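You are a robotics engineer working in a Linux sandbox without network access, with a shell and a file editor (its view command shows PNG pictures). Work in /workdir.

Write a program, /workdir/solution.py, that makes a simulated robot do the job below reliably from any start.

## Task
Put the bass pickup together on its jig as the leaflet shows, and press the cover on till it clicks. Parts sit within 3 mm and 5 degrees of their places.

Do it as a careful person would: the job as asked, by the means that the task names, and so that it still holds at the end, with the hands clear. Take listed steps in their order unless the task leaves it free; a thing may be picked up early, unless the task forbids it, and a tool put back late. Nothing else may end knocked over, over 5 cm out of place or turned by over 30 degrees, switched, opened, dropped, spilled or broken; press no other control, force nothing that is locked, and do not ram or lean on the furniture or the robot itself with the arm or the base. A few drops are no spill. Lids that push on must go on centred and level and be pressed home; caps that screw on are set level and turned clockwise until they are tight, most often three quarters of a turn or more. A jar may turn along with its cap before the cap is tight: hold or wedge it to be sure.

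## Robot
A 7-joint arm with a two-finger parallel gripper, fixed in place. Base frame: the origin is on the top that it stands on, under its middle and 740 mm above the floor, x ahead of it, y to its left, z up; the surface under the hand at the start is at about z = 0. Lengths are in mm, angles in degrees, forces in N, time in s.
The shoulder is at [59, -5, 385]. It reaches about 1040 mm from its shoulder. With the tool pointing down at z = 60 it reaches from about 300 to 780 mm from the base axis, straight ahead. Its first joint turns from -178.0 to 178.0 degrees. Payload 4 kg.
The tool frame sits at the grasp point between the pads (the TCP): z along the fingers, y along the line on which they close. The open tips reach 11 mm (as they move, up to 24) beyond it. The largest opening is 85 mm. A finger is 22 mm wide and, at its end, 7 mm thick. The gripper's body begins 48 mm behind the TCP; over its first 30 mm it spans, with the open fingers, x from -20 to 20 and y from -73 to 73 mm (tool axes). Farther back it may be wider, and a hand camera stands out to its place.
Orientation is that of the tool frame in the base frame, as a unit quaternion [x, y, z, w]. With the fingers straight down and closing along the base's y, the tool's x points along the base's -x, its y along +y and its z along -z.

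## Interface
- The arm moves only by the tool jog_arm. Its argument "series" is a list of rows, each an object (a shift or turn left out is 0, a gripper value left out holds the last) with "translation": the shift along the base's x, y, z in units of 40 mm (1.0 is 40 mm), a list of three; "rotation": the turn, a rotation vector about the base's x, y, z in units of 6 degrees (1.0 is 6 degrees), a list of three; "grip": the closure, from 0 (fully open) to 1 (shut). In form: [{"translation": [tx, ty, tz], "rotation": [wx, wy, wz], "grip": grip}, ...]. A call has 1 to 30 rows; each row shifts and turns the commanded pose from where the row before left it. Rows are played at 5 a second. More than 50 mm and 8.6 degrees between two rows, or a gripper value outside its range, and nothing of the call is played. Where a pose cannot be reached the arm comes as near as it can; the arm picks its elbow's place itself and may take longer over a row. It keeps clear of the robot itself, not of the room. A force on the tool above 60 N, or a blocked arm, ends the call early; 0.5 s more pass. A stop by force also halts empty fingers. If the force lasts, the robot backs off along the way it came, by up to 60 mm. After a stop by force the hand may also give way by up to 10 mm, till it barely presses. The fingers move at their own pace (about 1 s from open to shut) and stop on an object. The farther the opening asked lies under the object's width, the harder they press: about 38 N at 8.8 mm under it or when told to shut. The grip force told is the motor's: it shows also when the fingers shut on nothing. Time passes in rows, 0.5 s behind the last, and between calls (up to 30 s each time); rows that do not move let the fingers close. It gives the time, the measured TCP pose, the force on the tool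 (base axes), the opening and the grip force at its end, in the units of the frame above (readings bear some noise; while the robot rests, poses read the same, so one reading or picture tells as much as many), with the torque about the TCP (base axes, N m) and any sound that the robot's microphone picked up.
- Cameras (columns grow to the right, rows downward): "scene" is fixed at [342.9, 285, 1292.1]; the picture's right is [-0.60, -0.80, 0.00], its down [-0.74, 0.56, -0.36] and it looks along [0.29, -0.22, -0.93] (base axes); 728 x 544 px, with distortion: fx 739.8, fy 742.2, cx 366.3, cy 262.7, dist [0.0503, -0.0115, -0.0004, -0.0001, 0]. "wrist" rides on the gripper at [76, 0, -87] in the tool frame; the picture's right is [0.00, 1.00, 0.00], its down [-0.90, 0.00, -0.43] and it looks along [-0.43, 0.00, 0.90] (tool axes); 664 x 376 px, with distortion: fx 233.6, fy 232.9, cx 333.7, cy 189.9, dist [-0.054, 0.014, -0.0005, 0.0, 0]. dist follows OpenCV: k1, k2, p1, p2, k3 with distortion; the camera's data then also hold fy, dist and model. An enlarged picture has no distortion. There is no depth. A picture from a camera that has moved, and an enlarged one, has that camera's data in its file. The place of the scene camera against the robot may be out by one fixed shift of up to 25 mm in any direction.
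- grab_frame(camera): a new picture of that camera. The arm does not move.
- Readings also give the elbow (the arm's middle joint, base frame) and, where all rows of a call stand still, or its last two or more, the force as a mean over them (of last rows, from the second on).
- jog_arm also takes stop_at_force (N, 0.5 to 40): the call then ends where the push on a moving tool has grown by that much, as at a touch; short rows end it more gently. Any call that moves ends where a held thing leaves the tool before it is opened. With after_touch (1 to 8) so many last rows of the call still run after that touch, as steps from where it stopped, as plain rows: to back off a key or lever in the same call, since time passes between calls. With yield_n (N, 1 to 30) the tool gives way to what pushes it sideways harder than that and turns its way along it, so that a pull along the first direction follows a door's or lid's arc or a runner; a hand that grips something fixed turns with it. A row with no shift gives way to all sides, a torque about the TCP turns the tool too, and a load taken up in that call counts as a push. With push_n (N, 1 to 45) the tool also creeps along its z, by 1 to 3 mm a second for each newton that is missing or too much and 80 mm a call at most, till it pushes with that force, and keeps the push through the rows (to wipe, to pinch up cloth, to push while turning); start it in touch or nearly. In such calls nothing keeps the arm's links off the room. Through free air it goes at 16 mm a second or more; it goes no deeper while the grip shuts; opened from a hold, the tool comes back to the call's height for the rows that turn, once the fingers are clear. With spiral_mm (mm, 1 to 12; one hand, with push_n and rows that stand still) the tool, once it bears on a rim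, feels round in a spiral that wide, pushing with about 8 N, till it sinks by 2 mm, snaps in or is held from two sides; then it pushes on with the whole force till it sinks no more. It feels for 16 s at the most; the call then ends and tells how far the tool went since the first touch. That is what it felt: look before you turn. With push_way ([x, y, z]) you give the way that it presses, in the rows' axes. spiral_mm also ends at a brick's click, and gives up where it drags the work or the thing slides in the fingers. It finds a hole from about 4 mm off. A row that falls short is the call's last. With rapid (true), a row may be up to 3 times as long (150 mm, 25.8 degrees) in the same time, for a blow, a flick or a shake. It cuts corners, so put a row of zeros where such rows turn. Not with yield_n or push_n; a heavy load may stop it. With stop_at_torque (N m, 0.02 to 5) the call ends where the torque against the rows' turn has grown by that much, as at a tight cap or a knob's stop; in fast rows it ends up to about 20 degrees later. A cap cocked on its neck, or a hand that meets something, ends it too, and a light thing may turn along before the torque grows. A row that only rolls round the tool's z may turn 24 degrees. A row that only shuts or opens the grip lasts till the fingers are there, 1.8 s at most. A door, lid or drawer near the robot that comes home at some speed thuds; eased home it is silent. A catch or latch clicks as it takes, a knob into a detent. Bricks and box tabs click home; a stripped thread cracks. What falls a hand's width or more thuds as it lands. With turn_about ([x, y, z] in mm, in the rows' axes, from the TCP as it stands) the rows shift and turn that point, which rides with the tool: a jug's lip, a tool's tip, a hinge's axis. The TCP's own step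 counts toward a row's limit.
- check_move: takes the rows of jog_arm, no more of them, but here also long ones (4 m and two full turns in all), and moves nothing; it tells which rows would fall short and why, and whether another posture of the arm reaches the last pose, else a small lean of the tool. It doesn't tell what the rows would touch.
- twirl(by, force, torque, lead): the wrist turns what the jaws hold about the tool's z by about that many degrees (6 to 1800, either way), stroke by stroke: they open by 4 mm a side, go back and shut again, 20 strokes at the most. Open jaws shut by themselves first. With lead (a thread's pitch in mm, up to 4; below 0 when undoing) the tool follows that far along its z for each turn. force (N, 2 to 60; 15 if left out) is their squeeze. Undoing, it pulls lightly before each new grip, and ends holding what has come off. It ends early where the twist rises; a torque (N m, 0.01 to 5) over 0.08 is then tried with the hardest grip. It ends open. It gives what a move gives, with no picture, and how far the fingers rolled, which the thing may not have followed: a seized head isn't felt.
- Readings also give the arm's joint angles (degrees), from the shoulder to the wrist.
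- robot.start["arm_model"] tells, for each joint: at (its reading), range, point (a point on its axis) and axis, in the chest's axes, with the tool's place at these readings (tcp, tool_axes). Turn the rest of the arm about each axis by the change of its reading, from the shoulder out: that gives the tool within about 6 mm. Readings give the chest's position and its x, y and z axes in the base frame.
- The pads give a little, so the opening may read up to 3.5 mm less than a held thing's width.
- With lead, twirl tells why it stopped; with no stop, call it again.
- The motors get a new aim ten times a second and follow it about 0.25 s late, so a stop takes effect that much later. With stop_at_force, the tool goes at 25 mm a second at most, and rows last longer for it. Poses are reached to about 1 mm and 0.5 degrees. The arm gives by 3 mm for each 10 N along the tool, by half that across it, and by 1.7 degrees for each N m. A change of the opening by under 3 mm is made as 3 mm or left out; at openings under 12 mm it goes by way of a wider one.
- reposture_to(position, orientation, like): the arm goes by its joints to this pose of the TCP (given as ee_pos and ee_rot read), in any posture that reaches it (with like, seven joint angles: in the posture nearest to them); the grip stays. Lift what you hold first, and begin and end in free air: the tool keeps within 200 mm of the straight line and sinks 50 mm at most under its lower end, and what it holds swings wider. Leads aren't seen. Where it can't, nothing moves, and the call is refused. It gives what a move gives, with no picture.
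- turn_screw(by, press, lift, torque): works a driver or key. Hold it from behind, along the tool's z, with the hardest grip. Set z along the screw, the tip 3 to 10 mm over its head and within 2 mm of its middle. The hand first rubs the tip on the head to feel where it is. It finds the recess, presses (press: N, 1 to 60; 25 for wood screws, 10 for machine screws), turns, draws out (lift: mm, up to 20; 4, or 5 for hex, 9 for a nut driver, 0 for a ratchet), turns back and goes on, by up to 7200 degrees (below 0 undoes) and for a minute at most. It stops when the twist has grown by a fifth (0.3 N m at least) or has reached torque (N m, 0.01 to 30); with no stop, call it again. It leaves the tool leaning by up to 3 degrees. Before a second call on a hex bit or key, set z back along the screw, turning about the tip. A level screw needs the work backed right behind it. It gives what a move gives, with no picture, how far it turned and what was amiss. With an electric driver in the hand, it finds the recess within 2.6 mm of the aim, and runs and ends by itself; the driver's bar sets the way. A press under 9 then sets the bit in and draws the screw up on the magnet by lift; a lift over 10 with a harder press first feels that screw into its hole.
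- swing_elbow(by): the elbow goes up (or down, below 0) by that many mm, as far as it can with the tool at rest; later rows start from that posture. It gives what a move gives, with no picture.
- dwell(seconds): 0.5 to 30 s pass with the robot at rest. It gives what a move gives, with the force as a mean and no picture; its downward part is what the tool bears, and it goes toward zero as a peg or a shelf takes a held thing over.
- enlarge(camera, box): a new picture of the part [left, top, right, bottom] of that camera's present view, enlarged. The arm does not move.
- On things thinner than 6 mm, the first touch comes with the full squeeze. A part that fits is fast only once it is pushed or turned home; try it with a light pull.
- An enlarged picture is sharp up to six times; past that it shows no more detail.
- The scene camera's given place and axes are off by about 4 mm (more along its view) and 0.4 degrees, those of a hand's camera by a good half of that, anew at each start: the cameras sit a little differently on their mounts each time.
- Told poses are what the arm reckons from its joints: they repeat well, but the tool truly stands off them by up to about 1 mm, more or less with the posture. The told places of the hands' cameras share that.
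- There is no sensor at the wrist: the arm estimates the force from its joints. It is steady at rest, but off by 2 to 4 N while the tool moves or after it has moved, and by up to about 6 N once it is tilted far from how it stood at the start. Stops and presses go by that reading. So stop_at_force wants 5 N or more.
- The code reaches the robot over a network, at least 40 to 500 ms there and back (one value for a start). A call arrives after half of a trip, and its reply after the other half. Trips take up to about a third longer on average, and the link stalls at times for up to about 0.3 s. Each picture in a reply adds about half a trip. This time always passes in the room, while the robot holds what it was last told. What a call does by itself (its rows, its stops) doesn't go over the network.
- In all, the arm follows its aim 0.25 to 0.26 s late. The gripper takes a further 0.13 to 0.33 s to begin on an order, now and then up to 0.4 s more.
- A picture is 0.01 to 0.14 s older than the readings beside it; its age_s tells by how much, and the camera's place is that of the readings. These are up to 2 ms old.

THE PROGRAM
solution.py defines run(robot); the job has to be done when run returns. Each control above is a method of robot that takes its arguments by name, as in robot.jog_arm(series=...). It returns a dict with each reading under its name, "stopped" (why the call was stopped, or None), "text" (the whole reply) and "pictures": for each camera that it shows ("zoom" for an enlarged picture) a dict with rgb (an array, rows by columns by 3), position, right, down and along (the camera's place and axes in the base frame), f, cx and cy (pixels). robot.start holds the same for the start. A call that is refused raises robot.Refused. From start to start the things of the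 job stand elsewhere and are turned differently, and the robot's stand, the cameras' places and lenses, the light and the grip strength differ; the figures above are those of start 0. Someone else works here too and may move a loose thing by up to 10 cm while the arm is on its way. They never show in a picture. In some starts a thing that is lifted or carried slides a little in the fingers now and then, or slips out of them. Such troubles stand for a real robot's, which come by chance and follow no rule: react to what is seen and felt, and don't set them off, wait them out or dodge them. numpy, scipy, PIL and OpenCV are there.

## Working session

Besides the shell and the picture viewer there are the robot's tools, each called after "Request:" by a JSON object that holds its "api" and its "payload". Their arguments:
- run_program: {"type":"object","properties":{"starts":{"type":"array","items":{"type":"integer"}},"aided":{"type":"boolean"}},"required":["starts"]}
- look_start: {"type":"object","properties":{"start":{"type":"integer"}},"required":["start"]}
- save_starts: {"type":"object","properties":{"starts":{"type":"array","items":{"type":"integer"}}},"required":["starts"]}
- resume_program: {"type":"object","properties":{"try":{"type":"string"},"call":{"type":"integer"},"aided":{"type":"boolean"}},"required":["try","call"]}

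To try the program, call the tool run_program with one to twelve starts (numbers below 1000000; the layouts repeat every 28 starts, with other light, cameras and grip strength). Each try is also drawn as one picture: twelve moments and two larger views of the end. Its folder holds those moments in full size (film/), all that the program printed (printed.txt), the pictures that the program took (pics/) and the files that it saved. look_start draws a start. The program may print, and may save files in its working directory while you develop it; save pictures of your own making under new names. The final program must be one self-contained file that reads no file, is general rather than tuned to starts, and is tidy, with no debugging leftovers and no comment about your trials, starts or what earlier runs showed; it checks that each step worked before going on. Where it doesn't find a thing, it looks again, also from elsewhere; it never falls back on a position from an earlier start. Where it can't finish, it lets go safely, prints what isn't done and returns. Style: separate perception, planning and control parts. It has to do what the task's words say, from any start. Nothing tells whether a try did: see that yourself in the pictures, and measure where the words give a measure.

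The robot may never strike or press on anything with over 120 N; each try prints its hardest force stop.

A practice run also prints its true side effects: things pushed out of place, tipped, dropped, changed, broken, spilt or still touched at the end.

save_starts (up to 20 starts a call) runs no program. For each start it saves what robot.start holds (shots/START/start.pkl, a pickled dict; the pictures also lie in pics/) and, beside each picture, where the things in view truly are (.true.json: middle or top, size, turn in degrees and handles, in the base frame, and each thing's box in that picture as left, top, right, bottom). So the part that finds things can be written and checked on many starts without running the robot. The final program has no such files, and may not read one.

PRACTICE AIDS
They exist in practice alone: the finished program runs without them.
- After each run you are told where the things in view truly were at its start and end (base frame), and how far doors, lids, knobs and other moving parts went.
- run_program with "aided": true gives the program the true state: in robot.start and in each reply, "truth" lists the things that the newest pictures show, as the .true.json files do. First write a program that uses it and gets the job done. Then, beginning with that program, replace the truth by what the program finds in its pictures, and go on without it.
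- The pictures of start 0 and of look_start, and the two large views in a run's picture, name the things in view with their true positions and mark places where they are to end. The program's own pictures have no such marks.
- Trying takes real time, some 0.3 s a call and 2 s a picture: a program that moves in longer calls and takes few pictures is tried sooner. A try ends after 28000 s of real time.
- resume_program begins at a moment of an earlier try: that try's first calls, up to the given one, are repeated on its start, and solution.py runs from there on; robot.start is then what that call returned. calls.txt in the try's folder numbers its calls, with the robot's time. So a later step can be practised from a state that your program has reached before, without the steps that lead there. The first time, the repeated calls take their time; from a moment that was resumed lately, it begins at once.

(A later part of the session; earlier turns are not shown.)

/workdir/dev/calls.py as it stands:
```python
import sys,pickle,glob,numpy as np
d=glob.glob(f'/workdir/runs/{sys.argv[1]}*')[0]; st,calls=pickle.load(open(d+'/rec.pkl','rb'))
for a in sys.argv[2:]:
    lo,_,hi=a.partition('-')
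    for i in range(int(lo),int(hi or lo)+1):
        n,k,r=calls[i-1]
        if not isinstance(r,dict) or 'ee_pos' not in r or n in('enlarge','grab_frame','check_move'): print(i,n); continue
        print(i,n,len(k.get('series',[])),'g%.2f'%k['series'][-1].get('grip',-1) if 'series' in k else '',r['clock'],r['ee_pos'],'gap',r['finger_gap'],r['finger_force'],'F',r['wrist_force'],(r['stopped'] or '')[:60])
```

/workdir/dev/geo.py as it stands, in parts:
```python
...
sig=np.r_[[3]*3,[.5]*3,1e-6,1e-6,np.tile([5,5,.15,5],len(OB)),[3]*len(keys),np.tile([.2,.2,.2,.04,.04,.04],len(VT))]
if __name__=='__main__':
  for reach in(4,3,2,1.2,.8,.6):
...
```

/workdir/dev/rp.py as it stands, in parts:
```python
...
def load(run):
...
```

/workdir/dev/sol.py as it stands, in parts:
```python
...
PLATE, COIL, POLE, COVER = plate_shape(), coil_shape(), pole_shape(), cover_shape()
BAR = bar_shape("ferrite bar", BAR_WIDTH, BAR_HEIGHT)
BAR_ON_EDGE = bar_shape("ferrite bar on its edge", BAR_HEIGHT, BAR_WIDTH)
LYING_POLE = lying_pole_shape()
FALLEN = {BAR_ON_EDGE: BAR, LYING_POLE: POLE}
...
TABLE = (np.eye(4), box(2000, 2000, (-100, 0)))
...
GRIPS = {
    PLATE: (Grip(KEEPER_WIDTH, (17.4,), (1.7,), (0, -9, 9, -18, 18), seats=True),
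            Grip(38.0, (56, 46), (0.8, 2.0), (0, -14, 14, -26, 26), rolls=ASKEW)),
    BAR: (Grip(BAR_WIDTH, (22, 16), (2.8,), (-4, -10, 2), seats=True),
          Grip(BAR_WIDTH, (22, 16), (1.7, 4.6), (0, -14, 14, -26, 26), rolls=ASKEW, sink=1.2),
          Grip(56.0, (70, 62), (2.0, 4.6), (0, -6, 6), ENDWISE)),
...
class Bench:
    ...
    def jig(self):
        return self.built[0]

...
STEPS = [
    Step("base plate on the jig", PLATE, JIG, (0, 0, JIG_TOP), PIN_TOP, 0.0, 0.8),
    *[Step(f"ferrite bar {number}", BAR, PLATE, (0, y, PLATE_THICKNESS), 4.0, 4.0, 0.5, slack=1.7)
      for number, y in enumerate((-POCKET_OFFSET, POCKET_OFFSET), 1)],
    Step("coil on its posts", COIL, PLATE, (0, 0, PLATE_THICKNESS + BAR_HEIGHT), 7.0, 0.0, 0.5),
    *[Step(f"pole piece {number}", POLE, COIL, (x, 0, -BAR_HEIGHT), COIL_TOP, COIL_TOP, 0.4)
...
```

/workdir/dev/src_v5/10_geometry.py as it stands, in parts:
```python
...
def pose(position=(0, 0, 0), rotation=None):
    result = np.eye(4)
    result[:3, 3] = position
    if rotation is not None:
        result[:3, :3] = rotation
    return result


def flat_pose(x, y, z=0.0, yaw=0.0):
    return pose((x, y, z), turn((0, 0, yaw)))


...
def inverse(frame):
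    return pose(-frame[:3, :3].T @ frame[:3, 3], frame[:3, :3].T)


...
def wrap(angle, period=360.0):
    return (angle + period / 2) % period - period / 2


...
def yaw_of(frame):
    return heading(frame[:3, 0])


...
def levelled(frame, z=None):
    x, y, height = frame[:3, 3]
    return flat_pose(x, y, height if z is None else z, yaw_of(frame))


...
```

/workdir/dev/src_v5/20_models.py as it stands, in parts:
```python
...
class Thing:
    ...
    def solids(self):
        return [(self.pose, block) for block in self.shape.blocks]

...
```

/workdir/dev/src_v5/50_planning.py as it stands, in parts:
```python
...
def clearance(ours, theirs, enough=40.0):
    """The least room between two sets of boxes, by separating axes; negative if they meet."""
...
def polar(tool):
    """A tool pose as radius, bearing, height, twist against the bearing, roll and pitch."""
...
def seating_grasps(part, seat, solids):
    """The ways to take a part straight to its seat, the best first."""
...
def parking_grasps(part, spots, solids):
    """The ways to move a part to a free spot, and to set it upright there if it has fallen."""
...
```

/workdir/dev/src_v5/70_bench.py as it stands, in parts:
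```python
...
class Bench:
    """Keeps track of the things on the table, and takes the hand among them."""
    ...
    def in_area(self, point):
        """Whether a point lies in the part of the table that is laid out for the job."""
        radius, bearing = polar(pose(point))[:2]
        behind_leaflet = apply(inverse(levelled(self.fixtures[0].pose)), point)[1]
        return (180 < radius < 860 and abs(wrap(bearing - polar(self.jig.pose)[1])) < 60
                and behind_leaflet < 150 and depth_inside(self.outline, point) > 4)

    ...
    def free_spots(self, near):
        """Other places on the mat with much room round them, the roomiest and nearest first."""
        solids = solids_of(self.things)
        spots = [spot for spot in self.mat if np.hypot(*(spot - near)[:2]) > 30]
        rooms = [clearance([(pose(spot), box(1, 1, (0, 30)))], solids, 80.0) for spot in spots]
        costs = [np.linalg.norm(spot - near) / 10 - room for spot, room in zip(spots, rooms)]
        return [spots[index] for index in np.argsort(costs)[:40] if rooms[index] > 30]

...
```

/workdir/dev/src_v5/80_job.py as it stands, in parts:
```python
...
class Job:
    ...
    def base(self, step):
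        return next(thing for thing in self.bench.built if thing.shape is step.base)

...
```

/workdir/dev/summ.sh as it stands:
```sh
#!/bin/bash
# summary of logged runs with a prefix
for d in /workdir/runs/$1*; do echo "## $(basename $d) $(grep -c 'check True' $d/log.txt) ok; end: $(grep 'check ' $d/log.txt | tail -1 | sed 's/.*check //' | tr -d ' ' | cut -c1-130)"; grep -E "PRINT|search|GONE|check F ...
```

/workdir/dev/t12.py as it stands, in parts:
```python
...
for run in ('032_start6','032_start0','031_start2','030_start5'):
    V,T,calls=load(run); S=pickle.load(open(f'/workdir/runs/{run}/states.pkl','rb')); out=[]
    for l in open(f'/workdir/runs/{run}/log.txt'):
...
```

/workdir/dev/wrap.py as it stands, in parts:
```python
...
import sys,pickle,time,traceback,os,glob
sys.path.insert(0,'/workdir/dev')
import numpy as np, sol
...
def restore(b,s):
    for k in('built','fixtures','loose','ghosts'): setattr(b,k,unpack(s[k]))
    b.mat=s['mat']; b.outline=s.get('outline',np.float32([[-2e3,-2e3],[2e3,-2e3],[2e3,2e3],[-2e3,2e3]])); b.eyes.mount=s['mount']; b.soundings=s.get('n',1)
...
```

Request:
{"api": "run_program", "payload": {"starts": [62,63,64,65,66,67,68,69,84,85,86,87], "aided": true}}

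```text
start 62: the program ran to its end; ended at 640 s after 242 calls; force stops 0; side effects: none; picture: runs/043_start62/film.png
truly, at the start (base frame, mm): pickup base plate middle [727.0, 35.0, 13.0], turned -27.0 degrees; ferrite bar middle [840.0, 31.0, 18.0], turned 179.0 degrees; ferrite bar middle [840.0, 71.0, 18.0], turned 179.0 degrees; pole piece middle [440.0, 133.0, 13.0], turned 135.0 degrees; pole piece middle [328.0, -73.0, 13.0], turned 177.0 degrees; pole piece middle [516.0, -10.0, 13.0], turned -22.0 degrees; pole piece middle [608.0, 132.0, 13.0], turned 100.0 degrees; wound coil middle [635.0, 27.0, 7.0], turned -110.0 degrees; pickup cover middle [425.0, -66.0, 12.0], turned -63.0 degrees; drilled block middle [465.0, 75.0, 7.0], turned 180.0 degrees
truly, at the end (base frame, mm): pickup base plate middle [679.0, -30.0, 9.0], turned 0.0 degrees; ferrite bar middle [840.0, 31.0, 18.0], turned 179.0 degrees; ferrite bar middle [840.0, 71.0, 18.0], turned 179.0 degrees; pole piece middle [440.0, 133.0, 13.0], turned 135.0 degrees; pole piece middle [328.0, -73.0, 13.0], turned 177.0 degrees; pole piece middle [516.0, -10.0, 13.0], turned -22.0 degrees; pole piece middle [608.0, 132.0, 13.0], turned 100.0 degrees; wound coil middle [635.0, 37.0, 7.0], turned -110.0 degrees; pickup cover middle [425.0, -66.0, 12.0], turned -63.0 degrees; drilled block middle [465.0, 75.0, 7.0], turned 180.0 degrees; black pickup middle [105.0, -175.0, 13.0], turned -178.0 degrees; cream pickup middle [25.0, -170.0, 13.0], turned 175.0 degrees; stop tailpiece middle [95.0, -315.0, 8.0], turned 176.0 degrees; leaflet middle [699.0, -302.0, 133.0], turned -170.0 degrees; bridge middle [20.0, -310.0, 7.0], turned -177.0 degrees
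base plate on the jig: the part slipped out of the fingers
base plate on the jig: the part slipped out of the fingers
base plate on the jig: there is no way to take a base plate
base plate on the jig: there is no way to take a base plate
base plate on the jig: there is no way to take a base plate
base plate on the jig: there is no way to take a base plate
base plate on the jig: there is no way to take a base plate
base plate on the jig: there is no way to take a base plate
base plate on the jig: there is no way to take a base plate
base plate on the jig: there is no way to take a base plate

start 63: the program ran to its end; ended at 563 s after 342 calls; force stops 0; side effects: none; picture: runs/043_start63/film.png
truly, at the start (base frame, mm): pickup base plate middle [490.0, -440.0, 9.0], turned 63.0 degrees; ferrite bar middle [556.0, -567.0, 18.0], turned 139.0 degrees; ferrite bar middle [582.0, -536.0, 18.0], turned 139.0 degrees; pole piece middle [411.0, -545.0, 13.0], turned -130.0 degrees; pole piece middle [251.0, -176.0, 13.0], turned -57.0 degrees; pole piece middle [135.0, -394.0, 13.0], turned -175.0 degrees; pole piece middle [166.0, -452.0, 13.0], turned -29.0 degrees; wound coil middle [393.0, -386.0, 7.0], turned -161.0 degrees; pickup cover middle [96.0, -229.0, 12.0], turned 159.0 degrees; drilled block middle [311.0, -276.0, 7.0], turned 135.0 degrees; parts rest middle [546.0, -578.0, 8.0], turned 139.0 degrees
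truly, at the end (base frame, mm): pickup base plate middle [322.0, -520.0, 29.0], turned 135.0 degrees; ferrite bar middle [331.0, -512.0, 26.0], turned 135.0 degrees; pole piece middle [411.0, -545.0, 13.0], turned -130.0 degrees; pole piece middle [343.0, -540.0, 35.0], turned -56.0 degrees; pole piece middle [329.0, -527.0, 35.0], turned -149.0 degrees; pole piece middle [316.0, -513.0, 35.0], turned -56.0 degrees; wound coil middle [323.0, -520.0, 37.0], turned 135.0 degrees; pickup cover middle [96.0, -229.0, 12.0], turned 159.0 degrees; parts rest middle [546.0, -578.0, 8.0], turned 139.0 degrees; leaflet middle [128.0, -615.0, 133.0], turned 132.0 degrees; drilled block middle [311.0, -276.0, 7.0], turned 135.0 degrees
pole piece 4: the fingers did not close well on the pole piece
Stopped: the part slipped out of the fingers. Not done: pole piece 4, cover pressed on.

start 64: the program ran to its end; ended at 609 s after 366 calls; force stops 0; side effects: none; picture: runs/043_start64/film.png
truly, at the start (base frame, mm): pickup base plate middle [587.0, 41.0, 9.0], turned -135.0 degrees; ferrite bar middle [825.0, -82.0, 18.0], turned -168.0 degrees; ferrite bar middle [817.0, -43.0, 18.0], turned -168.0 degrees; pole piece middle [379.0, 1.0, 13.0], turned 58.0 degrees; pole piece middle [315.0, -80.0, 13.0], turned 74.0 degrees; pole piece middle [673.0, -20.0, 13.0], turned 90.0 degrees; pole piece middle [694.0, 32.0, 13.0], turned 58.0 degrees; wound coil middle [531.0, -59.0, 7.0], turned 4.0 degrees; pickup cover middle [446.0, -179.0, 12.0], turned -42.0 degrees; drilled block middle [465.0, 25.0, 7.0], turned 180.0 degrees; leaflet middle [536.0, -368.0, 133.0], turned -177.0 degrees
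truly, at the end (base frame, mm): pickup base plate middle [645.0, -140.0, 29.0], turned 180.0 degrees; pole piece middle [617.0, -140.0, 35.0], turned 56.0 degrees; pole piece middle [655.0, -140.0, 35.0], turned 82.0 degrees; pole piece middle [636.0, -140.0, 35.0], turned 88.0 degrees; pole piece middle [674.0, -140.0, 35.0], turned 56.0 degrees; wound coil middle [645.0, -140.0, 37.0], turned 0.0 degrees; pickup cover middle [645.0, -140.0, 34.0], turned 0.0 degrees; parts rest middle [828.0, -97.0, 8.0], turned -168.0 degrees; leaflet middle [536.0, -368.0, 133.0], turned -177.0 degrees; drilled block middle [465.0, 25.0, 7.0], turned 180.0 degrees

start 65: the program ran to its end; ended at 640 s after 394 calls; force stops 0; side effects: none; picture: runs/043_start65/film.png
truly, at the start (base frame, mm): pickup base plate middle [692.0, -46.0, 9.0], turned 161.0 degrees; ferrite bar middle [848.0, -27.0, 18.0], turned 175.0 degrees; ferrite bar middle [851.0, 13.0, 18.0], turned 175.0 degrees; pole piece middle [321.0, -23.0, 13.0], turned -169.0 degrees; pole piece middle [654.0, 41.0, 13.0], turned 33.0 degrees; pole piece middle [360.0, 64.0, 13.0], turned 97.0 degrees; pole piece middle [559.0, 18.0, 13.0], turned -138.0 degrees; wound coil middle [531.0, -45.0, 7.0], turned -159.0 degrees; pickup cover middle [287.0, -128.0, 12.0], turned -60.0 degrees; drilled block middle [465.0, 25.0, 7.0], turned 180.0 degrees
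truly, at the end (base frame, mm): pickup base plate middle [645.0, -140.0, 29.0], turned -180.0 degrees; pole piece middle [674.0, -140.0, 35.0], turned -169.0 degrees; pole piece middle [655.0, -141.0, 35.0], turned 34.0 degrees; pole piece middle [636.0, -140.0, 35.0], turned 81.0 degrees; pole piece middle [617.0, -140.0, 35.0], turned -147.0 degrees; wound coil middle [645.0, -140.0, 37.0], turned 180.0 degrees; pickup cover middle [645.0, -140.0, 34.0], turned 0.0 degrees; leaflet middle [683.0, -354.0, 133.0], turned -170.0 degrees; parts rest middle [847.0, -42.0, 8.0], turned 175.0 degrees; drilled block middle [465.0, 25.0, 7.0], turned 180.0 degrees

start 66: the program ran to its end; ended at 622 s after 386 calls; force stops 0; side effects: none; picture: runs/043_start66/film.png
truly, at the start (base frame, mm): pickup base plate middle [433.0, 513.0, 9.0], turned 70.0 degrees; ferrite bar middle [625.0, 577.0, 18.0], turned -133.0 degrees; ferrite bar middle [596.0, 604.0, 18.0], turned -133.0 degrees; pole piece middle [371.0, 418.0, 13.0], turned 17.0 degrees; pole piece middle [478.0, 214.0, 13.0], turned 139.0 degrees; pole piece middle [352.0, 253.0, 13.0], turned -153.0 degrees; pole piece middle [380.0, 321.0, 13.0], turned 116.0 degrees; wound coil middle [460.0, 394.0, 7.0], turned 7.0 degrees; pickup cover middle [380.0, 144.0, 12.0], turned 130.0 degrees; leaflet middle [755.0, 236.0, 133.0], turned -144.0 degrees; drilled block middle [311.0, 346.0, 7.0], turned -135.0 degrees
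truly, at the end (base frame, mm): pickup base plate middle [556.0, 357.0, 29.0], turned 45.0 degrees; pole piece middle [576.0, 377.0, 35.0], turned 5.0 degrees; pole piece middle [549.0, 350.0, 35.0], turned 146.0 degrees; pole piece middle [562.0, 364.0, 35.0], turned -146.0 degrees; pole piece middle [535.0, 337.0, 35.0], turned 126.0 degrees; wound coil middle [556.0, 357.0, 37.0], turned 45.0 degrees; pickup cover middle [556.0, 357.0, 34.0], turned -135.0 degrees; leaflet middle [755.0, 236.0, 133.0], turned -144.0 degrees; parts rest middle [636.0, 566.0, 8.0], turned -133.0 degrees; drilled block middle [311.0, 346.0, 7.0], turned -135.0 degrees

start 67: the program ran to its end; ended at 651 s after 371 calls; force stops 0; side effects: none; picture: runs/043_start67/film.png
truly, at the start (base frame, mm): pickup base plate middle [747.0, -8.0, 9.0], turned -126.0 degrees; ferrite bar middle [832.0, -47.0, 18.0], turned 145.0 degrees; ferrite bar middle [856.0, -14.0, 18.0], turned 145.0 degrees; pole piece middle [431.0, -246.0, 13.0], turned 84.0 degrees; pole piece middle [643.0, 23.0, 13.0], turned -142.0 degrees; pole piece middle [635.0, -38.0, 13.0], turned 95.0 degrees; pole piece middle [403.0, -63.0, 13.0], turned 177.0 degrees; wound coil middle [310.0, 2.0, 7.0], turned -49.0 degrees; pickup cover middle [436.0, -159.0, 12.0], turned -27.0 degrees; leaflet middle [678.0, -377.0, 133.0], turned 174.0 degrees; drilled block middle [465.0, 25.0, 7.0], turned 180.0 degrees
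truly, at the end (base frame, mm): pickup base plate middle [645.0, -140.0, 29.0], turned 180.0 degrees; pole piece middle [674.0, -141.0, 35.0], turned 100.0 degrees; pole piece middle [617.0, -140.0, 35.0], turned -149.0 degrees; pole piece middle [636.0, -140.0, 35.0], turned 103.0 degrees; pole piece middle [655.0, -140.0, 35.0], turned -170.0 degrees; wound coil middle [645.0, -140.0, 37.0], turned 0.0 degrees; pickup cover middle [645.0, -140.0, 34.0], turned -1.0 degrees; leaflet middle [678.0, -377.0, 133.0], turned 174.0 degrees; parts rest middle [824.0, -59.0, 8.0], turned 145.0 degrees; drilled block middle [465.0, 25.0, 7.0], turned 180.0 degrees

start 68: the program ran to its end; ended at 1410 s after 793 calls; force stops 0; side effects: none; picture: runs/043_start68/film.png
truly, at the start (base frame, mm): pickup base plate middle [629.0, -27.0, 9.0], turned -123.0 degrees; ferrite bar middle [794.0, 4.0, 18.0], turned -176.0 degrees; ferrite bar middle [791.0, 44.0, 18.0], turned -176.0 degrees; pole piece middle [514.0, -83.0, 13.0], turned -130.0 degrees; pole piece middle [547.0, 50.0, 13.0], turned -106.0 degrees; pole piece middle [451.0, -103.0, 13.0], turned 62.0 degrees; pole piece middle [547.0, -19.0, 13.0], turned -152.0 degrees; wound coil middle [386.0, -122.0, 7.0], turned 125.0 degrees; pickup cover middle [468.0, -209.0, 12.0], turned 179.0 degrees; leaflet middle [648.0, -384.0, 133.0], turned -172.0 degrees; drilled block middle [415.0, 25.0, 7.0], turned 180.0 degrees; parts rest middle [795.0, -11.0, 8.0], turned -176.0 degrees
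truly, at the end (base frame, mm): pickup base plate middle [595.0, -140.0, 29.0], turned 180.0 degrees; pole piece middle [624.0, -140.0, 35.0], turned -58.0 degrees; pole piece middle [586.0, -140.0, 35.0], turned -99.0 degrees; pole piece middle [567.0, -139.0, 35.0], turned 78.0 degrees; pole piece middle [605.0, -140.0, 35.0], turned -100.0 degrees; wound coil middle [595.0, -140.0, 37.0], turned 179.0 degrees; pickup cover middle [595.0, -140.0, 34.0], turned 180.0 degrees; leaflet middle [648.0, -384.0, 133.0], turned -172.0 degrees; parts rest middle [794.0, -10.0, 8.0], turned -176.0 degrees; drilled block middle [415.0, 25.0, 7.0], turned 180.0 degrees
ferrite bar 2: the part slipped out of the fingers
ferrite bar 2: the part slipped out of the fingers
ferrite bar 2: the part slipped out of the fingers
pole piece 2: the part slipped out of the fingers
cover pressed on: the part slipped out of the fingers

start 69: the program ran to its end; ended at 868 s after 453 calls; force stops 0; side effects: none; picture: runs/043_start69/film.png
truly, at the start (base frame, mm): pickup base plate middle [644.0, -196.0, 21.0], turned -94.0 degrees; ferrite bar middle [710.0, -142.0, 18.0], turned 130.0 degrees; ferrite bar middle [741.0, -116.0, 18.0], turned 130.0 degrees; pole piece middle [455.0, 121.0, 13.0], turned -16.0 degrees; pole piece middle [563.0, 22.0, 13.0], turned -62.0 degrees; pole piece middle [368.0, 311.0, 13.0], turned -143.0 degrees; pole piece middle [582.0, -39.0, 13.0], turned 145.0 degrees; wound coil middle [595.0, 110.0, 7.0], turned 46.0 degrees; pickup cover middle [653.0, 37.0, 12.0], turned -154.0 degrees; leaflet middle [366.0, -250.0, 133.0], turned 141.0 degrees; parts rest middle [699.0, -152.0, 8.0], turned 130.0 degrees
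truly, at the end (base frame, mm): pickup base plate middle [499.0, -60.0, 29.0], turned -45.0 degrees; pole piece middle [506.0, -67.0, 35.0], turned -78.0 degrees; pole piece middle [492.0, -53.0, 35.0], turned -100.0 degrees; pole piece middle [519.0, -80.0, 35.0], turned 123.0 degrees; pole piece middle [478.0, -39.0, 35.0], turned 103.0 degrees; wound coil middle [498.0, -60.0, 37.0], turned -45.0 degrees; pickup cover middle [499.0, -60.0, 34.0], turned 135.0 degrees; leaflet middle [366.0, -250.0, 133.0], turned 141.0 degrees; parts rest middle [699.0, -152.0, 8.0], turned 130.0 degrees; drilled block middle [488.0, 184.0, 7.0], turned 135.0 degrees
base plate on the jig: there is no way to take a base plate

start 84: the program ran to its end; ended at 918 s after 608 calls; force stops 0; side effects: none; picture: runs/043_start84/film.png
truly, at the start (base frame, mm): pickup base plate middle [704.0, 116.0, 12.0], turned 52.0 degrees; ferrite bar middle [808.0, 67.0, 18.0], turned 179.0 degrees; ferrite bar middle [808.0, 107.0, 18.0], turned 179.0 degrees; pole piece middle [439.0, -30.0, 13.0], turned 9.0 degrees; pole piece middle [615.0, 53.0, 13.0], turned -152.0 degrees; pole piece middle [541.0, -165.0, 13.0], turned 51.0 degrees; pole piece middle [680.0, -141.0, 13.0], turned 152.0 degrees; wound coil middle [569.0, 40.0, 7.0], turned 77.0 degrees; pickup cover middle [385.0, -136.0, 12.0], turned 32.0 degrees; drilled block middle [465.0, 75.0, 7.0], turned 180.0 degrees
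truly, at the end (base frame, mm): pickup base plate middle [645.0, -90.0, 29.0], turned 0.0 degrees; pole piece middle [635.0, -90.0, 35.0], turned 11.0 degrees; pole piece middle [654.0, -90.0, 35.0], turned -146.0 degrees; pole piece middle [616.0, -90.0, 35.0], turned 59.0 degrees; pole piece middle [673.0, -90.0, 35.0], turned -124.0 degrees; wound coil middle [645.0, -90.0, 37.0], turned 0.0 degrees; pickup cover middle [645.0, -90.0, 34.0], turned 0.0 degrees; leaflet middle [670.0, -332.0, 133.0], turned -174.0 degrees; parts rest middle [808.0, 52.0, 8.0], turned 179.0 degrees; drilled block middle [465.0, 75.0, 7.0], turned 180.0 degrees
ferrite bar 1: the part slipped out of the fingers
pole piece 4: the fingers met something on their way down

start 85: the program ran to its end; ended at 664 s after 380 calls; force stops 0; side effects: none; picture: runs/043_start85/film.png
truly, at the start (base frame, mm): pickup base plate middle [688.0, -176.0, 18.0], turned 99.0 degrees; ferrite bar middle [670.0, -53.0, 18.0], turned -149.0 degrees; ferrite bar middle [649.0, -19.0, 18.0], turned -149.0 degrees; pole piece middle [314.0, -49.0, 13.0], turned -49.0 degrees; pole piece middle [364.0, -188.0, 13.0], turned 168.0 degrees; pole piece middle [415.0, -13.0, 13.0], turned -135.0 degrees; pole piece middle [501.0, -53.0, 13.0], turned 91.0 degrees; wound coil middle [447.0, 59.0, 7.0], turned 0.0 degrees; pickup cover middle [243.0, -189.0, 12.0], turned -104.0 degrees; leaflet middle [522.0, -398.0, 133.0], turned -175.0 degrees; parts rest middle [678.0, -66.0, 8.0], turned -149.0 degrees; drilled block middle [315.0, 25.0, 7.0], turned 180.0 degrees
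truly, at the end (base frame, mm): pickup base plate middle [495.0, -140.0, 29.0], turned -180.0 degrees; pole piece middle [505.0, -140.0, 35.0], turned -34.0 degrees; pole piece middle [467.0, -140.0, 35.0], turned -168.0 degrees; pole piece middle [486.0, -140.0, 35.0], turned -132.0 degrees; pole piece middle [524.0, -140.0, 35.0], turned 93.0 degrees; wound coil middle [495.0, -140.0, 37.0], turned 0.0 degrees; pickup cover middle [495.0, -140.0, 34.0], turned 0.0 degrees; leaflet middle [522.0, -398.0, 133.0], turned -175.0 degrees; parts rest middle [678.0, -66.0, 8.0], turned -149.0 degrees; drilled block middle [315.0, 25.0, 7.0], turned 180.0 degrees

start 86: the program ran to its end; ended at 721 s after 383 calls; force stops 0; side effects: none; picture: runs/043_start86/film.png
truly, at the start (base frame, mm): pickup base plate middle [688.0, 2.0, 9.0], turned 128.0 degrees; ferrite bar middle [835.0, 26.0, 18.0], turned -174.0 degrees; ferrite bar middle [831.0, 66.0, 18.0], turned -174.0 degrees; pole piece middle [393.0, 28.0, 13.0], turned -28.0 degrees; pole piece middle [556.0, 66.0, 13.0], turned -69.0 degrees; pole piece middle [509.0, -192.0, 13.0], turned -126.0 degrees; pole piece middle [421.0, -208.0, 13.0], turned 153.0 degrees; wound coil middle [584.0, -36.0, 7.0], turned 167.0 degrees; pickup cover middle [383.0, -119.0, 12.0], turned 170.0 degrees; leaflet middle [684.0, -345.0, 133.0], turned -174.0 degrees; drilled block middle [482.0, 58.0, 7.0], turned 173.0 degrees; parts rest middle [837.0, 11.0, 8.0], turned -174.0 degrees
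truly, at the end (base frame, mm): pickup base plate middle [646.0, -140.0, 29.0], turned 180.0 degrees; pole piece middle [636.0, -140.0, 35.0], turned -34.0 degrees; pole piece middle [674.0, -140.0, 35.0], turned -76.0 degrees; pole piece middle [655.0, -140.0, 35.0], turned -103.0 degrees; pole piece middle [617.0, -140.0, 35.0], turned -169.0 degrees; wound coil middle [646.0, -140.0, 37.0], turned 179.0 degrees; pickup cover middle [646.0, -140.0, 34.0], turned 179.0 degrees; leaflet middle [684.0, -345.0, 133.0], turned -174.0 degrees; parts rest middle [837.0, 11.0, 8.0], turned -174.0 degrees; drilled block middle [482.0, 58.0, 7.0], turned 173.0 degrees

start 87: the program ran to its end; ended at 733 s after 386 calls; force stops 0; side effects: none; picture: runs/043_start87/film.png
truly, at the start (base frame, mm): pickup base plate middle [606.0, 88.0, 13.0], turned -33.0 degrees; ferrite bar middle [723.0, 44.0, 18.0], turned 163.0 degrees; ferrite bar middle [735.0, 82.0, 18.0], turned 163.0 degrees; pole piece middle [563.0, -28.0, 13.0], turned -55.0 degrees; pole piece middle [327.0, 51.0, 13.0], turned -37.0 degrees; pole piece middle [449.0, 4.0, 13.0], turned -109.0 degrees; pole piece middle [592.0, -156.0, 13.0], turned 165.0 degrees; wound coil middle [559.0, 70.0, 7.0], turned -28.0 degrees; pickup cover middle [388.0, -156.0, 12.0], turned 52.0 degrees; leaflet middle [559.0, -335.0, 133.0], turned -177.0 degrees; stop tailpiece middle [45.0, -315.0, 8.0], turned 176.0 degrees; black pickup middle [55.0, -175.0, 13.0], turned -178.0 degrees; bridge middle [-30.0, -310.0, 7.0], turned -177.0 degrees; cream pickup middle [-25.0, -170.0, 13.0], turned 175.0 degrees
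truly, at the end (base frame, mm): pickup base plate middle [595.0, -90.0, 29.0], turned 0.0 degrees; pole piece middle [623.0, -90.0, 35.0], turned 11.0 degrees; pole piece middle [585.0, -90.0, 35.0], turned -57.0 degrees; pole piece middle [566.0, -90.0, 35.0], turned -100.0 degrees; pole piece middle [604.0, -90.0, 35.0], turned -130.0 degrees; wound coil middle [595.0, -90.0, 37.0], turned 0.0 degrees; pickup cover middle [595.0, -90.0, 34.0], turned 0.0 degrees; parts rest middle [719.0, 29.0, 8.0], turned 163.0 degrees; leaflet middle [559.0, -335.0, 133.0], turned -177.0 degrees; drilled block middle [415.0, 75.0, 7.0], turned 180.0 degrees
```

```bash
cd /workdir; dev/summ.sh 043
```

```text
## 043_start62 0 ok; end: False
 49  114 PRINT base plate on the jig: the part slipped out of the fingers
 60  129 check False 
 69  139 search [667. -62.  43.] -> base plate [678.6 -36.1  10.1] y1 t33.0 m0.91 | e[-0.4 -4.5 -5.4] y0 t33 [0.0, 35.0]
 86  167 PRINT base plate on the jig: the part slipped out of the fingers
100  184 search [675. -42.  49.] -> base plate [677.9 -32.2  -1.1] y0 t0.0 m0.95 | e[-1.1 -2.2 -7.1] y0 t0 [0.0, 17.0]
100  184 PRINT base plate on the jig: there is no way to take a base plate
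119  243 survey mat 249 jig(644,-91,0 t0 m0.95) leaf(684,-209,1 t62 m0.95) part(839,15,0 t0 m0.64) dril(464,74,0 t0 m0.63) base(678,-31,0 t0 m0.83) coil(634,35,0 t0 m0.59
119  243 PRINT base plate on the jig: there is no way to take a base plate
139  309 survey mat 247 jig(644,-91,0 t0 m0.95) leaf(684,-209,1 t62 m0.95) part(839,15,0 t0 m0.64) dril(464,74,0 t0 m0.63) base(678,-31,0 t0 m0.79) coil(634,35,0 t0 m0.60
139  309 PRINT base plate on the jig: there is no way to take a base plate
160  376 survey mat 248 jig(644,-91,0 t0 m0.95) leaf(684,-209,1 t62 m0.95) part(839,15,0 t0 m0.64) dril(464,74,0 t0 m0.63) base(678,-32,0 t0 m0.73) coil(634,35,0 t0 m0.59
160  376 PRINT base plate on the jig: there is no way to take a base plate
181  444 survey mat 248 jig(644,-91,0 t0 m0.95) leaf(684,-209,1 t62 m0.95) part(839,15,0 t0 m0.64) dril(464,74,0 t0 m0.63) base(678,-31,0 t0 m0.75) coil(634,35,0 t0 m0.61
181  444 PRINT base plate on the jig: there is no way to take a base plate
201  506 survey mat 248 jig(644,-91,0 t0 m0.95) leaf(684,-209,1 t62 m0.95) part(839,15,0 t0 m0.64) base(678,-32,0 t0 m0.82) coil(634,35,0 t0 m0.57) cove(424,-66,0 t0 m0.8
201  506 PRINT base plate on the jig: there is no way to take a base plate
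222  572 survey mat 249 jig(644,-91,0 t0 m0.95) leaf(684,-209,1 t62 m0.95) part(839,15,0 t0 m0.64) base(678,-32,0 t0 m0.80) coil(634,35,0 t0 m0.57) cove(424,-66,0 t0 m0.7
222  572 PRINT base plate on the jig: there is no way to take a base plate
242  640 survey mat 250 jig(644,-91,0 t0 m0.95) leaf(684,-209,1 t62 m0.95) part(839,15,0 t0 m0.64) base(678,-32,0 t0 m0.76) coil(634,35,0 t0 m0.56) cove(424,-66,0 t0 m0.8
242  640 PRINT base plate on the jig: there is no way to take a base plate
## 043_start63 7 ok; end: Truepla[20,37]bar[22,30]bar[22,30]pie[22,48]pie[22,48]pie[22,48]coi[30,44]
158  278 look_again GONE coil [ 394.1 -385.4   -0.5] y19 t0.0 m0.79 | e[-12.9  78.6  -0.7] y-9 t0 [0.0, 14.0]
167  295 search [ 394. -385.    6.] -> coil [ 406.9 -464.1   -0.1] y28 t0.0 m0.77 | e[-0.1 -0.1 -0.3] y0 t0 [0.0, 14.0]
335  554 PRINT pole piece 4: the fingers did not close well on the pole piece
338  557 PRINT Stopped: the part slipped out of the fingers. Not done: pole piece 4, cover pressed on.
## 043_start64 9 ok; end: Truepla[20,37]bar[22,30]bar[22,30]pie[22,48]pie[22,48]pie[22,48]pie[22,48]coi[30,44]cov[22,47]
## 043_start65 9 ok; end: Truepla[20,37]bar[22,30]bar[22,30]pie[22,48]pie[22,48]pie[22,48]pie[22,48]coi[30,44]cov[22,47]
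## 043_start66 9 ok; end: Truepla[20,37]bar[22,30]bar[22,30]pie[22,48]pie[22,48]pie[22,48]pie[22,48]coi[30,44]cov[22,47]
## 043_start67 9 ok; end: Truepla[20,37]bar[22,30]bar[22,30]pie[22,48]pie[22,48]pie[22,48]pie[22,48]coi[30,44]cov[22,47]
## 043_start68 9 ok; end: Truepla[20,37]bar[22,30]bar[22,30]pie[22,48]pie[22,48]pie[22,48]pie[22,48]coi[30,44]cov[22,47]
137  265 PRINT ferrite bar 2: the part slipped out of the fingers
151  285 search [721. -35.  41.] -> ferrite bar [742.2 -15.5   9.2] y169 t14.2 m0.59 | e[1.6 0.3 0.1] y-1 t90 [8.0, 18.0]
178  336 PRINT ferrite bar 2: the part slipped out of the fingers
185  354 park [341. -41.  24.  93.  -0.  49.]
222  454 survey mat 262 jig(595,-139,0 t0 m0.97) base(596,-139,19 t0 m0.00) ferr(596,-151,21 t0 m0.00) leaf(637,-288,1 t62 m0.93) part(797,-9,0 t0 m0.61) dril(417,25,0 t0
222  454 search [ 327. -212.    7.] -> 
256  520 park [590.  -2.  22. -46.  -0.  49.]
273  549 search [659. -27.   6.] -> ferrite bar [656.9 -25.1  -0.2] y42 t1.7 m0.93 | e[-1.1 -0.  -0.2] y0 t180 [0.0, 8.0]
289  569 look_again GONE ferrite bar [656.9 -25.1  -0.2] y42 t1.7 m0.93 | e[-26.1 -83.   -0.2] y-1 t180 [0.0, 8.0]
300  590 search [657. -25.   4.] -> ferrite bar [682.4  58.2  -0.1] y43 t1.6 m0.87 | e[-0.5  0.3 -0.1] y0 t180 [0.0, 8.0]
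327  629 PRINT ferrite bar 2: the part slipped out of the fingers
333  642 park [580.   0.  24.   0.  -0.  -0.]
350  668 search [640.   4.   6.] -> ferrite bar [683.2  59.2  -1.2] y42 t1.4 m0.89 | e[-0.7  0.2 -1.2] y0 t180 [0.0, 8.0]
381  717 park [581.   0.  22.   0.   0.  -0.]
398  744 search [641.   3.   4.] -> ferrite bar [640.6   3.5  -0.5] y91 t1.5 m0.81 | e[-0.4 -0.4 -0.5] y0 t180 [0.0, 8.0]
544  994 PRINT pole piece 2: the part slipped out of the fingers
557 1014 check False pla[20, 37] bar[22, 30] bar[22, 30] pie[22, 48] coi[30, 44]
570 1034 search [575. -97.  59.] -> pole piece [513.2 -83.    0. ] y0 t0.0 m0.75 | e[-0.8  0.   0. ] y-50 t0 [0.0, 26.0]; pole piece [565.7 -66.7  -0. ] y-0 t0.0 m0.82 | 
720 1288 PRINT cover pressed on: the part slipped out of the fingers
727 1300 park [420. -33.  26.   0.   0.   0.]
743 1324 search [ 414. -226.    8.] -> cover [ 489.9 -205.5    0.6] y3 t0.0 m0.93 | e[-0.1  0.5  0.9] y-0 t0 [0.0, 24.0]
## 043_start69 9 ok; end: Truepla[20,37]bar[22,30]bar[22,30]pie[22,48]pie[22,48]pie[22,48]pie[22,48]coi[30,44]cov[22,47]
 62  188 PRINT base plate on the jig: there is no way to take a base plate
100  284 survey mat 194 jig(498,-59,0 t0 m1.00) leaf(426,-174,1 t62 m0.90) part(699,-151,0 t0 m0.94) dril(488,185,0 t0 m0.86) coil(596,110,0 t0 m0.94) cove(654,37,0 t0 m0
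## 043_start84 9 ok; end: Truepla[20,37]bar[22,30]bar[22,30]pie[22,48]pie[22,48]pie[22,48]pie[22,48]coi[30,44]cov[22,47]
 87  161 PRINT ferrite bar 1: the part slipped out of the fingers
101  178 search [747.   5.  47.] -> ferrite bar [808.   68.5  12.3] y2 t3.7 m0.96 | e[ 0.3  1.5 -1.7] y3 t0 [14.0, 22.0]; ferrite bar [759.7  29.8  13.3] y-5 t12.4 m0.97 
243  372 park [400. -42.  28. -45.  -0.   3.]
257  390 search [ 359. -266.   10.] -> coil [ 359.  -266.3    0.1] y93 t0.0 m0.82 | e[-0.  -0.3 -0.1] y0 t0 [0.0, 14.0]
332  495 park [400. -42.  32. -45.  -0.   0.]
346  514 search [ 359. -266.    9.] -> coil [ 359.1 -266.    -0.1] y93 t0.0 m0.82 | e[ 0.1  0.  -0.3] y0 t0 [0.0, 14.0]
509  755 PRINT pole piece 4: the fingers met something on their way down
523  789 survey mat 274 jig(644,-89,0 t0 m0.95) base(644,-89,20 t0 m0.00) ferr(644,-101,22 t0 m0.00) ferr(644,-78,22 t0 m0.00) coil(643,-90,30 t0 m0.00) pole(615,-90,22 t
## 043_start85 9 ok; end: Truepla[20,37]bar[22,30]bar[22,30]pie[22,48]pie[22,48]pie[22,48]pie[22,48]coi[30,44]cov[22,47]
## 043_start86 9 ok; end: Truepla[20,37]bar[22,30]bar[22,30]pie[22,48]pie[22,48]pie[22,48]pie[22,48]coi[30,44]cov[22,47]
## 043_start87 9 ok; end: Truepla[20,37]bar[22,30]bar[22,30]pie[22,48]pie[22,48]pie[22,48]pie[22,48]coi[30,44]cov[22,47]
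```

```bash
cd /workdir; awk '$1>=318' runs/043_start63/log.txt | cut -c1-200; python3 dev/calls.py 043_start63 329-342; echo; awk '$1>=25 && $1<=135' runs/043_start69/log.txt | cut -c1-230
```

```text
322  538 look_again pole piece [ 411.2 -545.     0.1] y-0 t0.0 m0.96 | e[0.2 0.  0.1] y-50 t0 [0.0, 26.0] mv 0.3
331  550 feel 0.2 off [-0.2 -0. ] F [-0.1, 1.0, 0.9]
333  552 shut gap 17.6 force 32.8
335  554 PRINT pole piece 4: the fingers did not close well on the pole piece
338  557 EVENT jog_arm stopped in row 4: the held thing left the tool; th | [410.5, -544.0, 68.2] 
338  557 PRINT Stopped: the part slipped out of the fingers. Not done: pole piece 4, cover pressed on.
329 jog_arm 2 g0.69 546.8 [411.3, -545.1, 59.8] gap 25.5 0.1 F [0.8, 2.5, -0.2] 
330 jog_arm 2 g0.69 547.8 [411.1, -544.6, 55.6] gap 25.5 0.1 F [0.9, 1.1, -0.3] 
331 jog_arm 7 g0.69 549.8 [411.0, -545.0, 38.8] gap 25.5 0.0 F [-0.1, 1.0, 0.9] 
332 jog_arm 1 g1.00 551.0 [412.5, -546.2, 38.9] gap 17.6 32.6 F [2.8, -1.3, 0.2] 
333 jog_arm 1 g1.00 551.7 [412.5, -546.2, 38.9] gap 17.6 32.8 F [2.8, -1.3, 0.2] 
334 jog_arm 1 g0.69 552.9 [411.1, -545.2, 39.0] gap 25.5 0.0 F [1.2, 1.4, -0.6] 
335 jog_arm 1 g0.69 553.7 [411.1, -545.1, 38.9] gap 25.5 0.1 F [1.2, 1.3, -0.4] 
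336 jog_arm 1 g0.81 554.9 [411.9, -545.7, 39.1] gap 18.8 15.6 F [3.4, -1.4, -0.6] 
337 jog_arm 1 g0.81 555.7 [411.9, -545.7, 39.1] gap 18.8 15.4 F [3.4, -1.3, -0.6] 
338 jog_arm 5 g0.81 556.8 [410.5, -544.0, 68.2] gap 14.0 0.1 F [1.8, 1.1, -0.9] stopped in row 4: the held thing left the tool; the commande
339 jog_arm 5 g0.81 558.4 [410.4, -543.9, 106.2] gap 16.8 0.0 F [0.4, 1.6, -1.5] 
340 jog_arm 1 g0.00 560.2 [410.3, -543.9, 105.9] gap 85.1 0.0 F [0.4, 1.6, -1.6] 
341 jog_arm 1 g0.00 561.0 [410.3, -543.9, 105.9] gap 85.1 0.0 F [0.4, 1.6, -1.6] 
342 jog_arm 9 g0.00 563.4 [410.7, -543.9, 200.8] gap 85.1 0.0 F [1.2, 0.7, -1.3] 

 56  165 survey mat 193 jig(499,-58,-1 t0 m0.93) leaf(426,-174,1 t62 m0.90) part(699,-151,0 t0 m0.94) dril(488,185,0 t0 m0.86) coil(596,110,0 t0 m0.95) cove(654,37,0 t0 m0.98) ferr(710,-141,13 t0 m0.95) ferr(741,-115,13 t0 m0.89) 
 62  188 ===== base plate on the jig
 62  188 PRINT base plate on the jig: there is no way to take a base plate
100  284 survey mat 194 jig(498,-59,0 t0 m1.00) leaf(426,-174,1 t62 m0.90) part(699,-151,0 t0 m0.94) dril(488,185,0 t0 m0.86) coil(596,110,0 t0 m0.94) cove(654,37,0 t0 m0.97) ferr(710,-141,13 t0 m0.91) ferr(741,-115,13 t0 m0.89) p
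101  284 choose base plate grip 0 end 0 cost 0.7 open 17 polar [617. -19.  38. -75.   2. -10.]
107  300 look_again base plate [ 645.  -194.5   12.2] y86 t10.4 m0.85 | e[ 1.   0.9 -5.8] y0 t11 [0.0, 41.0] mv 0.9
113  310 feel 0.3 off [-0.8 -0.5] F [0.5, 2.5, 1.6]
115  313 shut gap 12.8 force 34.7
119  319 look_at_hold m0.73 d[-0.1 -0.   0. ] r[ 0.  0. -0.] | exy [ 0.1 -0.6] foot 39.3 vs [38.0, 57.0] t3
123  326 lower 0.4 at [0.07 0.01 0.36] r[ 0.   0.3 -0.1]
134  343 inspect m0.97 [ 0.05 -0.19  0.09] r[0.  0.  0.1]
134  343 check True pla[20, 37]
134  343 ===== ferrite bar 1
135  343 choose ferrite bar grip 0 end 0 cost 1.1 open 22 polar [663. -12.  41. -38.   0.  -0.]
```

```bash
cd /workdir; awk '$1>=168 && $1<=375' runs/043_start84/log.txt | cut -c1-160; awk '$1>=490 && $1<=545' runs/043_start84/log.txt | cut -c1-200
```

```text
178  282 inspect m0.82 [ 0.6  -0.23 -0.01] r[-0.  -0.  -0.1]
178  282 check True pla[20, 37] bar[22, 30] bar[22, 30]
178  282 ===== coil on its posts
179  282 choose coil grip 0 end 0 cost 1.4 open 52 polar [511.   5.  24.  73.   0.  -0.]
185  296 look_again coil [569.2  40.1   0.7] y78 t0.0 m0.85 | e[0.2 0.1 0.5] y1 t0 [0.0, 14.0] mv 1.1
191  304 feel -0.1 off [ 0.8 -0.7] F [0.1, -0.2, -0.7]
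193  306 shut gap 32.0 force 33.9
197  314 look_at_hold m0.54 d[0.2 0.  0. ] r[-0. -0.  0.] | exy [0.5 0.2] foot 45.1 vs [42.0, 56.0] t0
201  319 lower 3.4 at [-0.57 -0.18  3.39] r[-0.3  0.2 -0.1]
205  322 look_at_hold m0.68 d[-0.3  0.  -0. ] r[ 0.  -4.9  0. ] | exy [-0.  -0.3] foot 43.4 vs [43.0, 58.0] t0
209  328 lower 5.6 at [ 1.   -0.14  5.6 ] r[ 0.2 -0.1  0. ]
213  330 look_at_hold m0.65 d[0. 0. 0.] r[-0.  0.  0.] | exy [ 0.1 -0.1] foot 47.1 vs [40.0, 62.0] t5
217  336 lower 4.6 at [-0.35 -0.05  4.59] r[-0.1  0.2 -0.1]
221  339 look_at_hold m0.71 d[ 0. -0.  0.] r[-0.   1.3 -0. ] | exy [ 0.5 -0.3] foot 46.6 vs [42.0, 60.0] t3
225  344 lower 3.7 at [0.04 0.43 3.65] r[-0.1  0.3  0.1]
229  347 look_at_hold m0.68 d[ 0. -0.  0.] r[ 0. -0. -0.] | exy [-0.   0.1] foot 46.5 vs [42.0, 59.0] t1
236  356 lower 3.7 at [ 0.02 -0.24  3.66] r[-0.1 -0.2 -0. ]
243  372 feel 8.4 off [ 0.6 -0.6] F [0.4, -0.9, -0.5]
243  372 park [400. -42.  28. -45.  -0.   3.]
257  390 search [ 359. -266.   10.] -> coil [ 359.  -266.3    0.1] y93 t0.0 m0.82 | e[-0.  -0.3 -0.1] y0 t0 [0.0, 14.0]
258  390 choose coil grip 0 end -180 cost 0.8 open 52 polar [400. -42.  25. -45.  -0.  -0.]
264  406 look_again coil [ 359.1 -266.1    0.4] y93 t0.0 m0.87 | e[ 0.1 -0.1  0.2] y0 t0 [0.0, 14.0] mv 0.4
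273  417 feel -0.1 off [-0.7 -0.3] F [0.5, -0.1, 0.2]
275  420 shut gap 32.0 force 33.9
280  431 look_at_hold m0.77 d[-0.  -0.   5.2] r[-0.  -0.1 -0. ] | exy [-0.4 -0.4] foot 40.8 vs [39.0, 53.0] t0
287  439 lower 2.2 at [ 0.94 -0.01  2.22] r[-0.2 -0.4 -0. ]
291  442 look_at_hold m0.75 d[ 0. -0.  0.] r[-0. -0. -0.] | exy [0.6 0. ] foot 47.0 vs [45.0, 59.0] t0
295  448 lower 2.1 at [1.28 0.   2.12] r[ 0.2 -0.  -0. ]
299  451 look_at_hold m0.75 d[-0. -0.  0.] r[-0. -0. -0.] | exy [ 0.2 -0.4] foot 47.3 vs [45.0, 59.0] t0
306  460 lower 2.1 at [ 0.23 -0.06  2.12] r[-0.2 -0.  -0.1]
310  463 look_at_hold m0.73 d[ 0. -0.  0.] r[-0. -0. -0.] | exy [ 0.  -0.1] foot 46.7 vs [44.0, 59.0] t0
317  471 lower 2.0 at [0.98 0.3  2.02] r[ 0.2 -0.1  0.1]
321  474 look_at_hold m0.75 d[-0. -0.  0.] r[-0. -0. -0.] | exy [ 0.1 -0.4] foot 46.8 vs [45.0, 59.0] t0
325  480 lower 2.1 at [ 0.55 -0.6   2.12] r[ 0.  -0.1 -0.2]
332  495 feel 7.2 off [0.6 0.3] F [-0.1, 0.5, 0.8]
332  495 park [400. -42.  32. -45.  -0.   0.]
346  514 search [ 359. -266.    9.] -> coil [ 359.1 -266.    -0.1] y93 t0.0 m0.82 | e[ 0.1  0.  -0.3] y0 t0 [0.0, 14.0]
347  514 choose coil grip 0 end -180 cost 0.9 open 52 polar [400. -42.  24. -45.  -0.   0.]
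353  527 look_again coil [ 359.2 -266.1    0.4] y93 t0.0 m0.93 | e[ 0.2 -0.1  0.2] y0 t0 [0.0, 14.0] mv 0.5
359  535 feel -0.5 off [-0.2 -0.3] F [1.9, 0.2, -0.8]
361  537 shut gap 32.0 force 33.6
366  548 look_at_hold m0.66 d[-0.  -0.   3.3] r[-0.   0.1  0. ] | exy [-0.  -0.5] foot 44.1 vs [43.0, 58.0] t0
373  557 lower 0.6 at [ 0.39 -0.36  0.59] r[-0.1 -0.   0.4]
495  730 inspect m0.77 [0.5  0.06 0.23] r[-0.  0.  0.]
495  730 check True pla[20, 37] bar[22, 30] bar[22, 30] pie[22, 48] pie[22, 48] pie[22, 48] coi[30, 44]
495  730 ===== pole piece 4
496  730 choose pole piece grip 0 end 90 cost 3.2 open 26 polar [636. -13.  39. -77.   0.   0.]
503  746 look_again pole piece [ 679.9 -140.5    0.5] y-0 t0.0 m0.99 | e[-0.1  0.5  0.5] y28 t0 [0.0, 26.0] mv 1.3
509  755 feel 5.0 off [-0.   0.1] F [0.6, -0.3, 0.7]
509  755 PRINT pole piece 4: the fingers met something on their way down
523  789 survey mat 274 jig(644,-89,0 t0 m0.95) base(644,-89,20 t0 m0.00) ferr(644,-101,22 t0 m0.00) ferr(644,-78,22 t0 m0.00) coil(643,-90,30 t0 m0.00) pole(615,-90,22 t0 m0.00) pole(634,-90,22 t0 m0
526  789 choose pole piece grip 0 end 90 cost 5.3 open 26 polar [637. -13.  39. -77.  -0. -10.]
532  804 look_again pole piece [ 679.9 -140.6    0.4] y-0 t0.0 m0.98 | e[-0.1  0.4  0.4] y28 t0 [0.0, 26.0] mv 0.4
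538  813 feel -0.8 off [-0.   0.2] F [-1.2, 0.5, 0.3]
540  815 shut gap 8.0 force 33.8
545  824 look_at_hold m0.88 d[0.8 0.  0. ] r[ 0. -0. -0.] | exy [ 0.4 -0. ] foot 54.4 vs [53.0, 79.0] t0
```

```bash
cd /workdir; cat dev/ed.py; nproc; cat > dev/t15.py <<'E'
"""Monte Carlo: parts that lie tight against other things; how often is there no grasp?"""
import sys,pickle,glob; sys.path.insert(0,'/workdir/dev')
from wrap import *
from multiprocessing import Pool
class E: mount=None
def bench(run,k):
    S=pickle.load(open(f'/workdir/runs/{run}/states.pkl','rb')); st=[s for _,s in sorted(S.items()) if s['tag']=='install'][k]
    b=Bench(None,E()); restore(b,st); return b
CASES=[(PLATE,0),(BAR,2),(BAR_ON_EDGE,2),(COIL,3),(POLE,5),(LYING_POLE,5),(COVER,8)]
RUNS=['043_start64','043_start66','043_start69','043_start85','043_start87','039_start61']
def one(a):
    ci,seed=a; shape,k=CASES[ci]; rng=np.random.default_rng(seed); run=RUNS[seed%len(RUNS)]; b=bench(run,k); step=STEPS[k]
    kind=FALLEN.get(shape,shape); old=next(t for t in b.loose if t.kind is kind); b.loose.remove(old)
    things=[s for s in b.solids() if s is not TABLE]
    while True:
        s=rng.random(); p=old.middle*(1-s)+b.jig.middle*s+rng.normal(0,35,3)
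        yaw=yaw_of(b.jig.pose)+rng.normal(0,12) if rng.random()<.5 else rng.uniform(0,360)
        t=Thing(shape,flat_pose(p[0],p[1],0,yaw)); c=clearance(t.solids,things)
        if 0<c<3 and b.in_area(t.middle): break
    b.loose.append(t); base=next(x for x in b.built if x.shape is step.base); seat=base.pose@pose(step.place)
    g=seating_grasps(t,seat,b.solids(t)); how='direct'
    if not g:
        g=list(itertools.islice(parking_grasps(t,b.free_spots(t.middle),b.solids(t)),1)); how='park%d'%GRIPS[shape].index(g[0].grip) if g else 'NONE'
    near=min((x for x in b.things if x is not t),key=lambda x:clearance(t.solids,x.solids))
    loc=inverse(levelled(near.pose))@t.pose
    return ci,seed,how,near.shape.name,loc[:2,3].round(0),round(wrap(yaw_of(loc),180)),round(c,1),round(polar(t.pose)[0])
if __name__=='__main__':
    n=int(sys.argv[1]); cs=[int(x) for x in sys.argv[2:]] or range(len(CASES))
    with Pool() as P: R=P.map(one,[(c,s) for c in cs for s in range(n)],1)
    import collections
    for c in cs:
        r=[x for x in R if x[0]==c]; print(CASES[c][0].name,dict(collections.Counter(x[2] for x in r)))
        for x in [x for x in r if x[2]=='NONE'][:7]: print('   ',*x[1:2],*x[3:])
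E
time OMP_NUM_THREADS=1 python3 dev/t15.py 48
```

```text
import os
D='/workdir/dev/src/'
def _f(f): return D+[x for x in os.listdir(D) if x.startswith(str(f))][0]
def sub(f,a,b):
    f=_f(f); s=open(f).read(); assert s.count(a)==1,(f,a,s.count(a)); open(f,'w').write(s.replace(a,b))
def between(f,a,b,new):
    f=_f(f); s=open(f).read(); i=s.index(a); j=s.index(b,i) if b else len(s); open(f,'w').write(s[:i]+new+s[j:])
2Traceback (most recent call last):
  File "/workdir/dev/t15.py", line 32, in <module>
    r=[x for x in R if x[0]==c]; print(CASES[c][0].name,dict(collections.Counter(x[2] for x in r)))
                       ~^^^
TypeError: 'NoneType' object is not subscriptable

real	2m27.069s
user	4m49.939s
sys	0m0.251s
```

```bash
cd /workdir; cat dev/t6.py | head -30; python3 dev/t6.py 043_start84 196 197 279 280
```

```text
import sys; sys.path.insert(0,'/workdir/dev')
from rp import *
V,T,calls=load(sys.argv[1])
if len(sys.argv)==3 and '-' in sys.argv[2]:
    lo,hi=map(int,sys.argv[2].split('-')); print([(i,V[i].kind[0]) for i in V if lo<=i<=hi])
else:
    ims=[lab(np.clip(V[int(i)].rgb,0,255).astype(np.uint8),i) for i in sys.argv[2:]]
    mont(ims,'/workdir/v/a.png',cols=min(3,len(ims)) if len(ims)!=4 else 2)
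```

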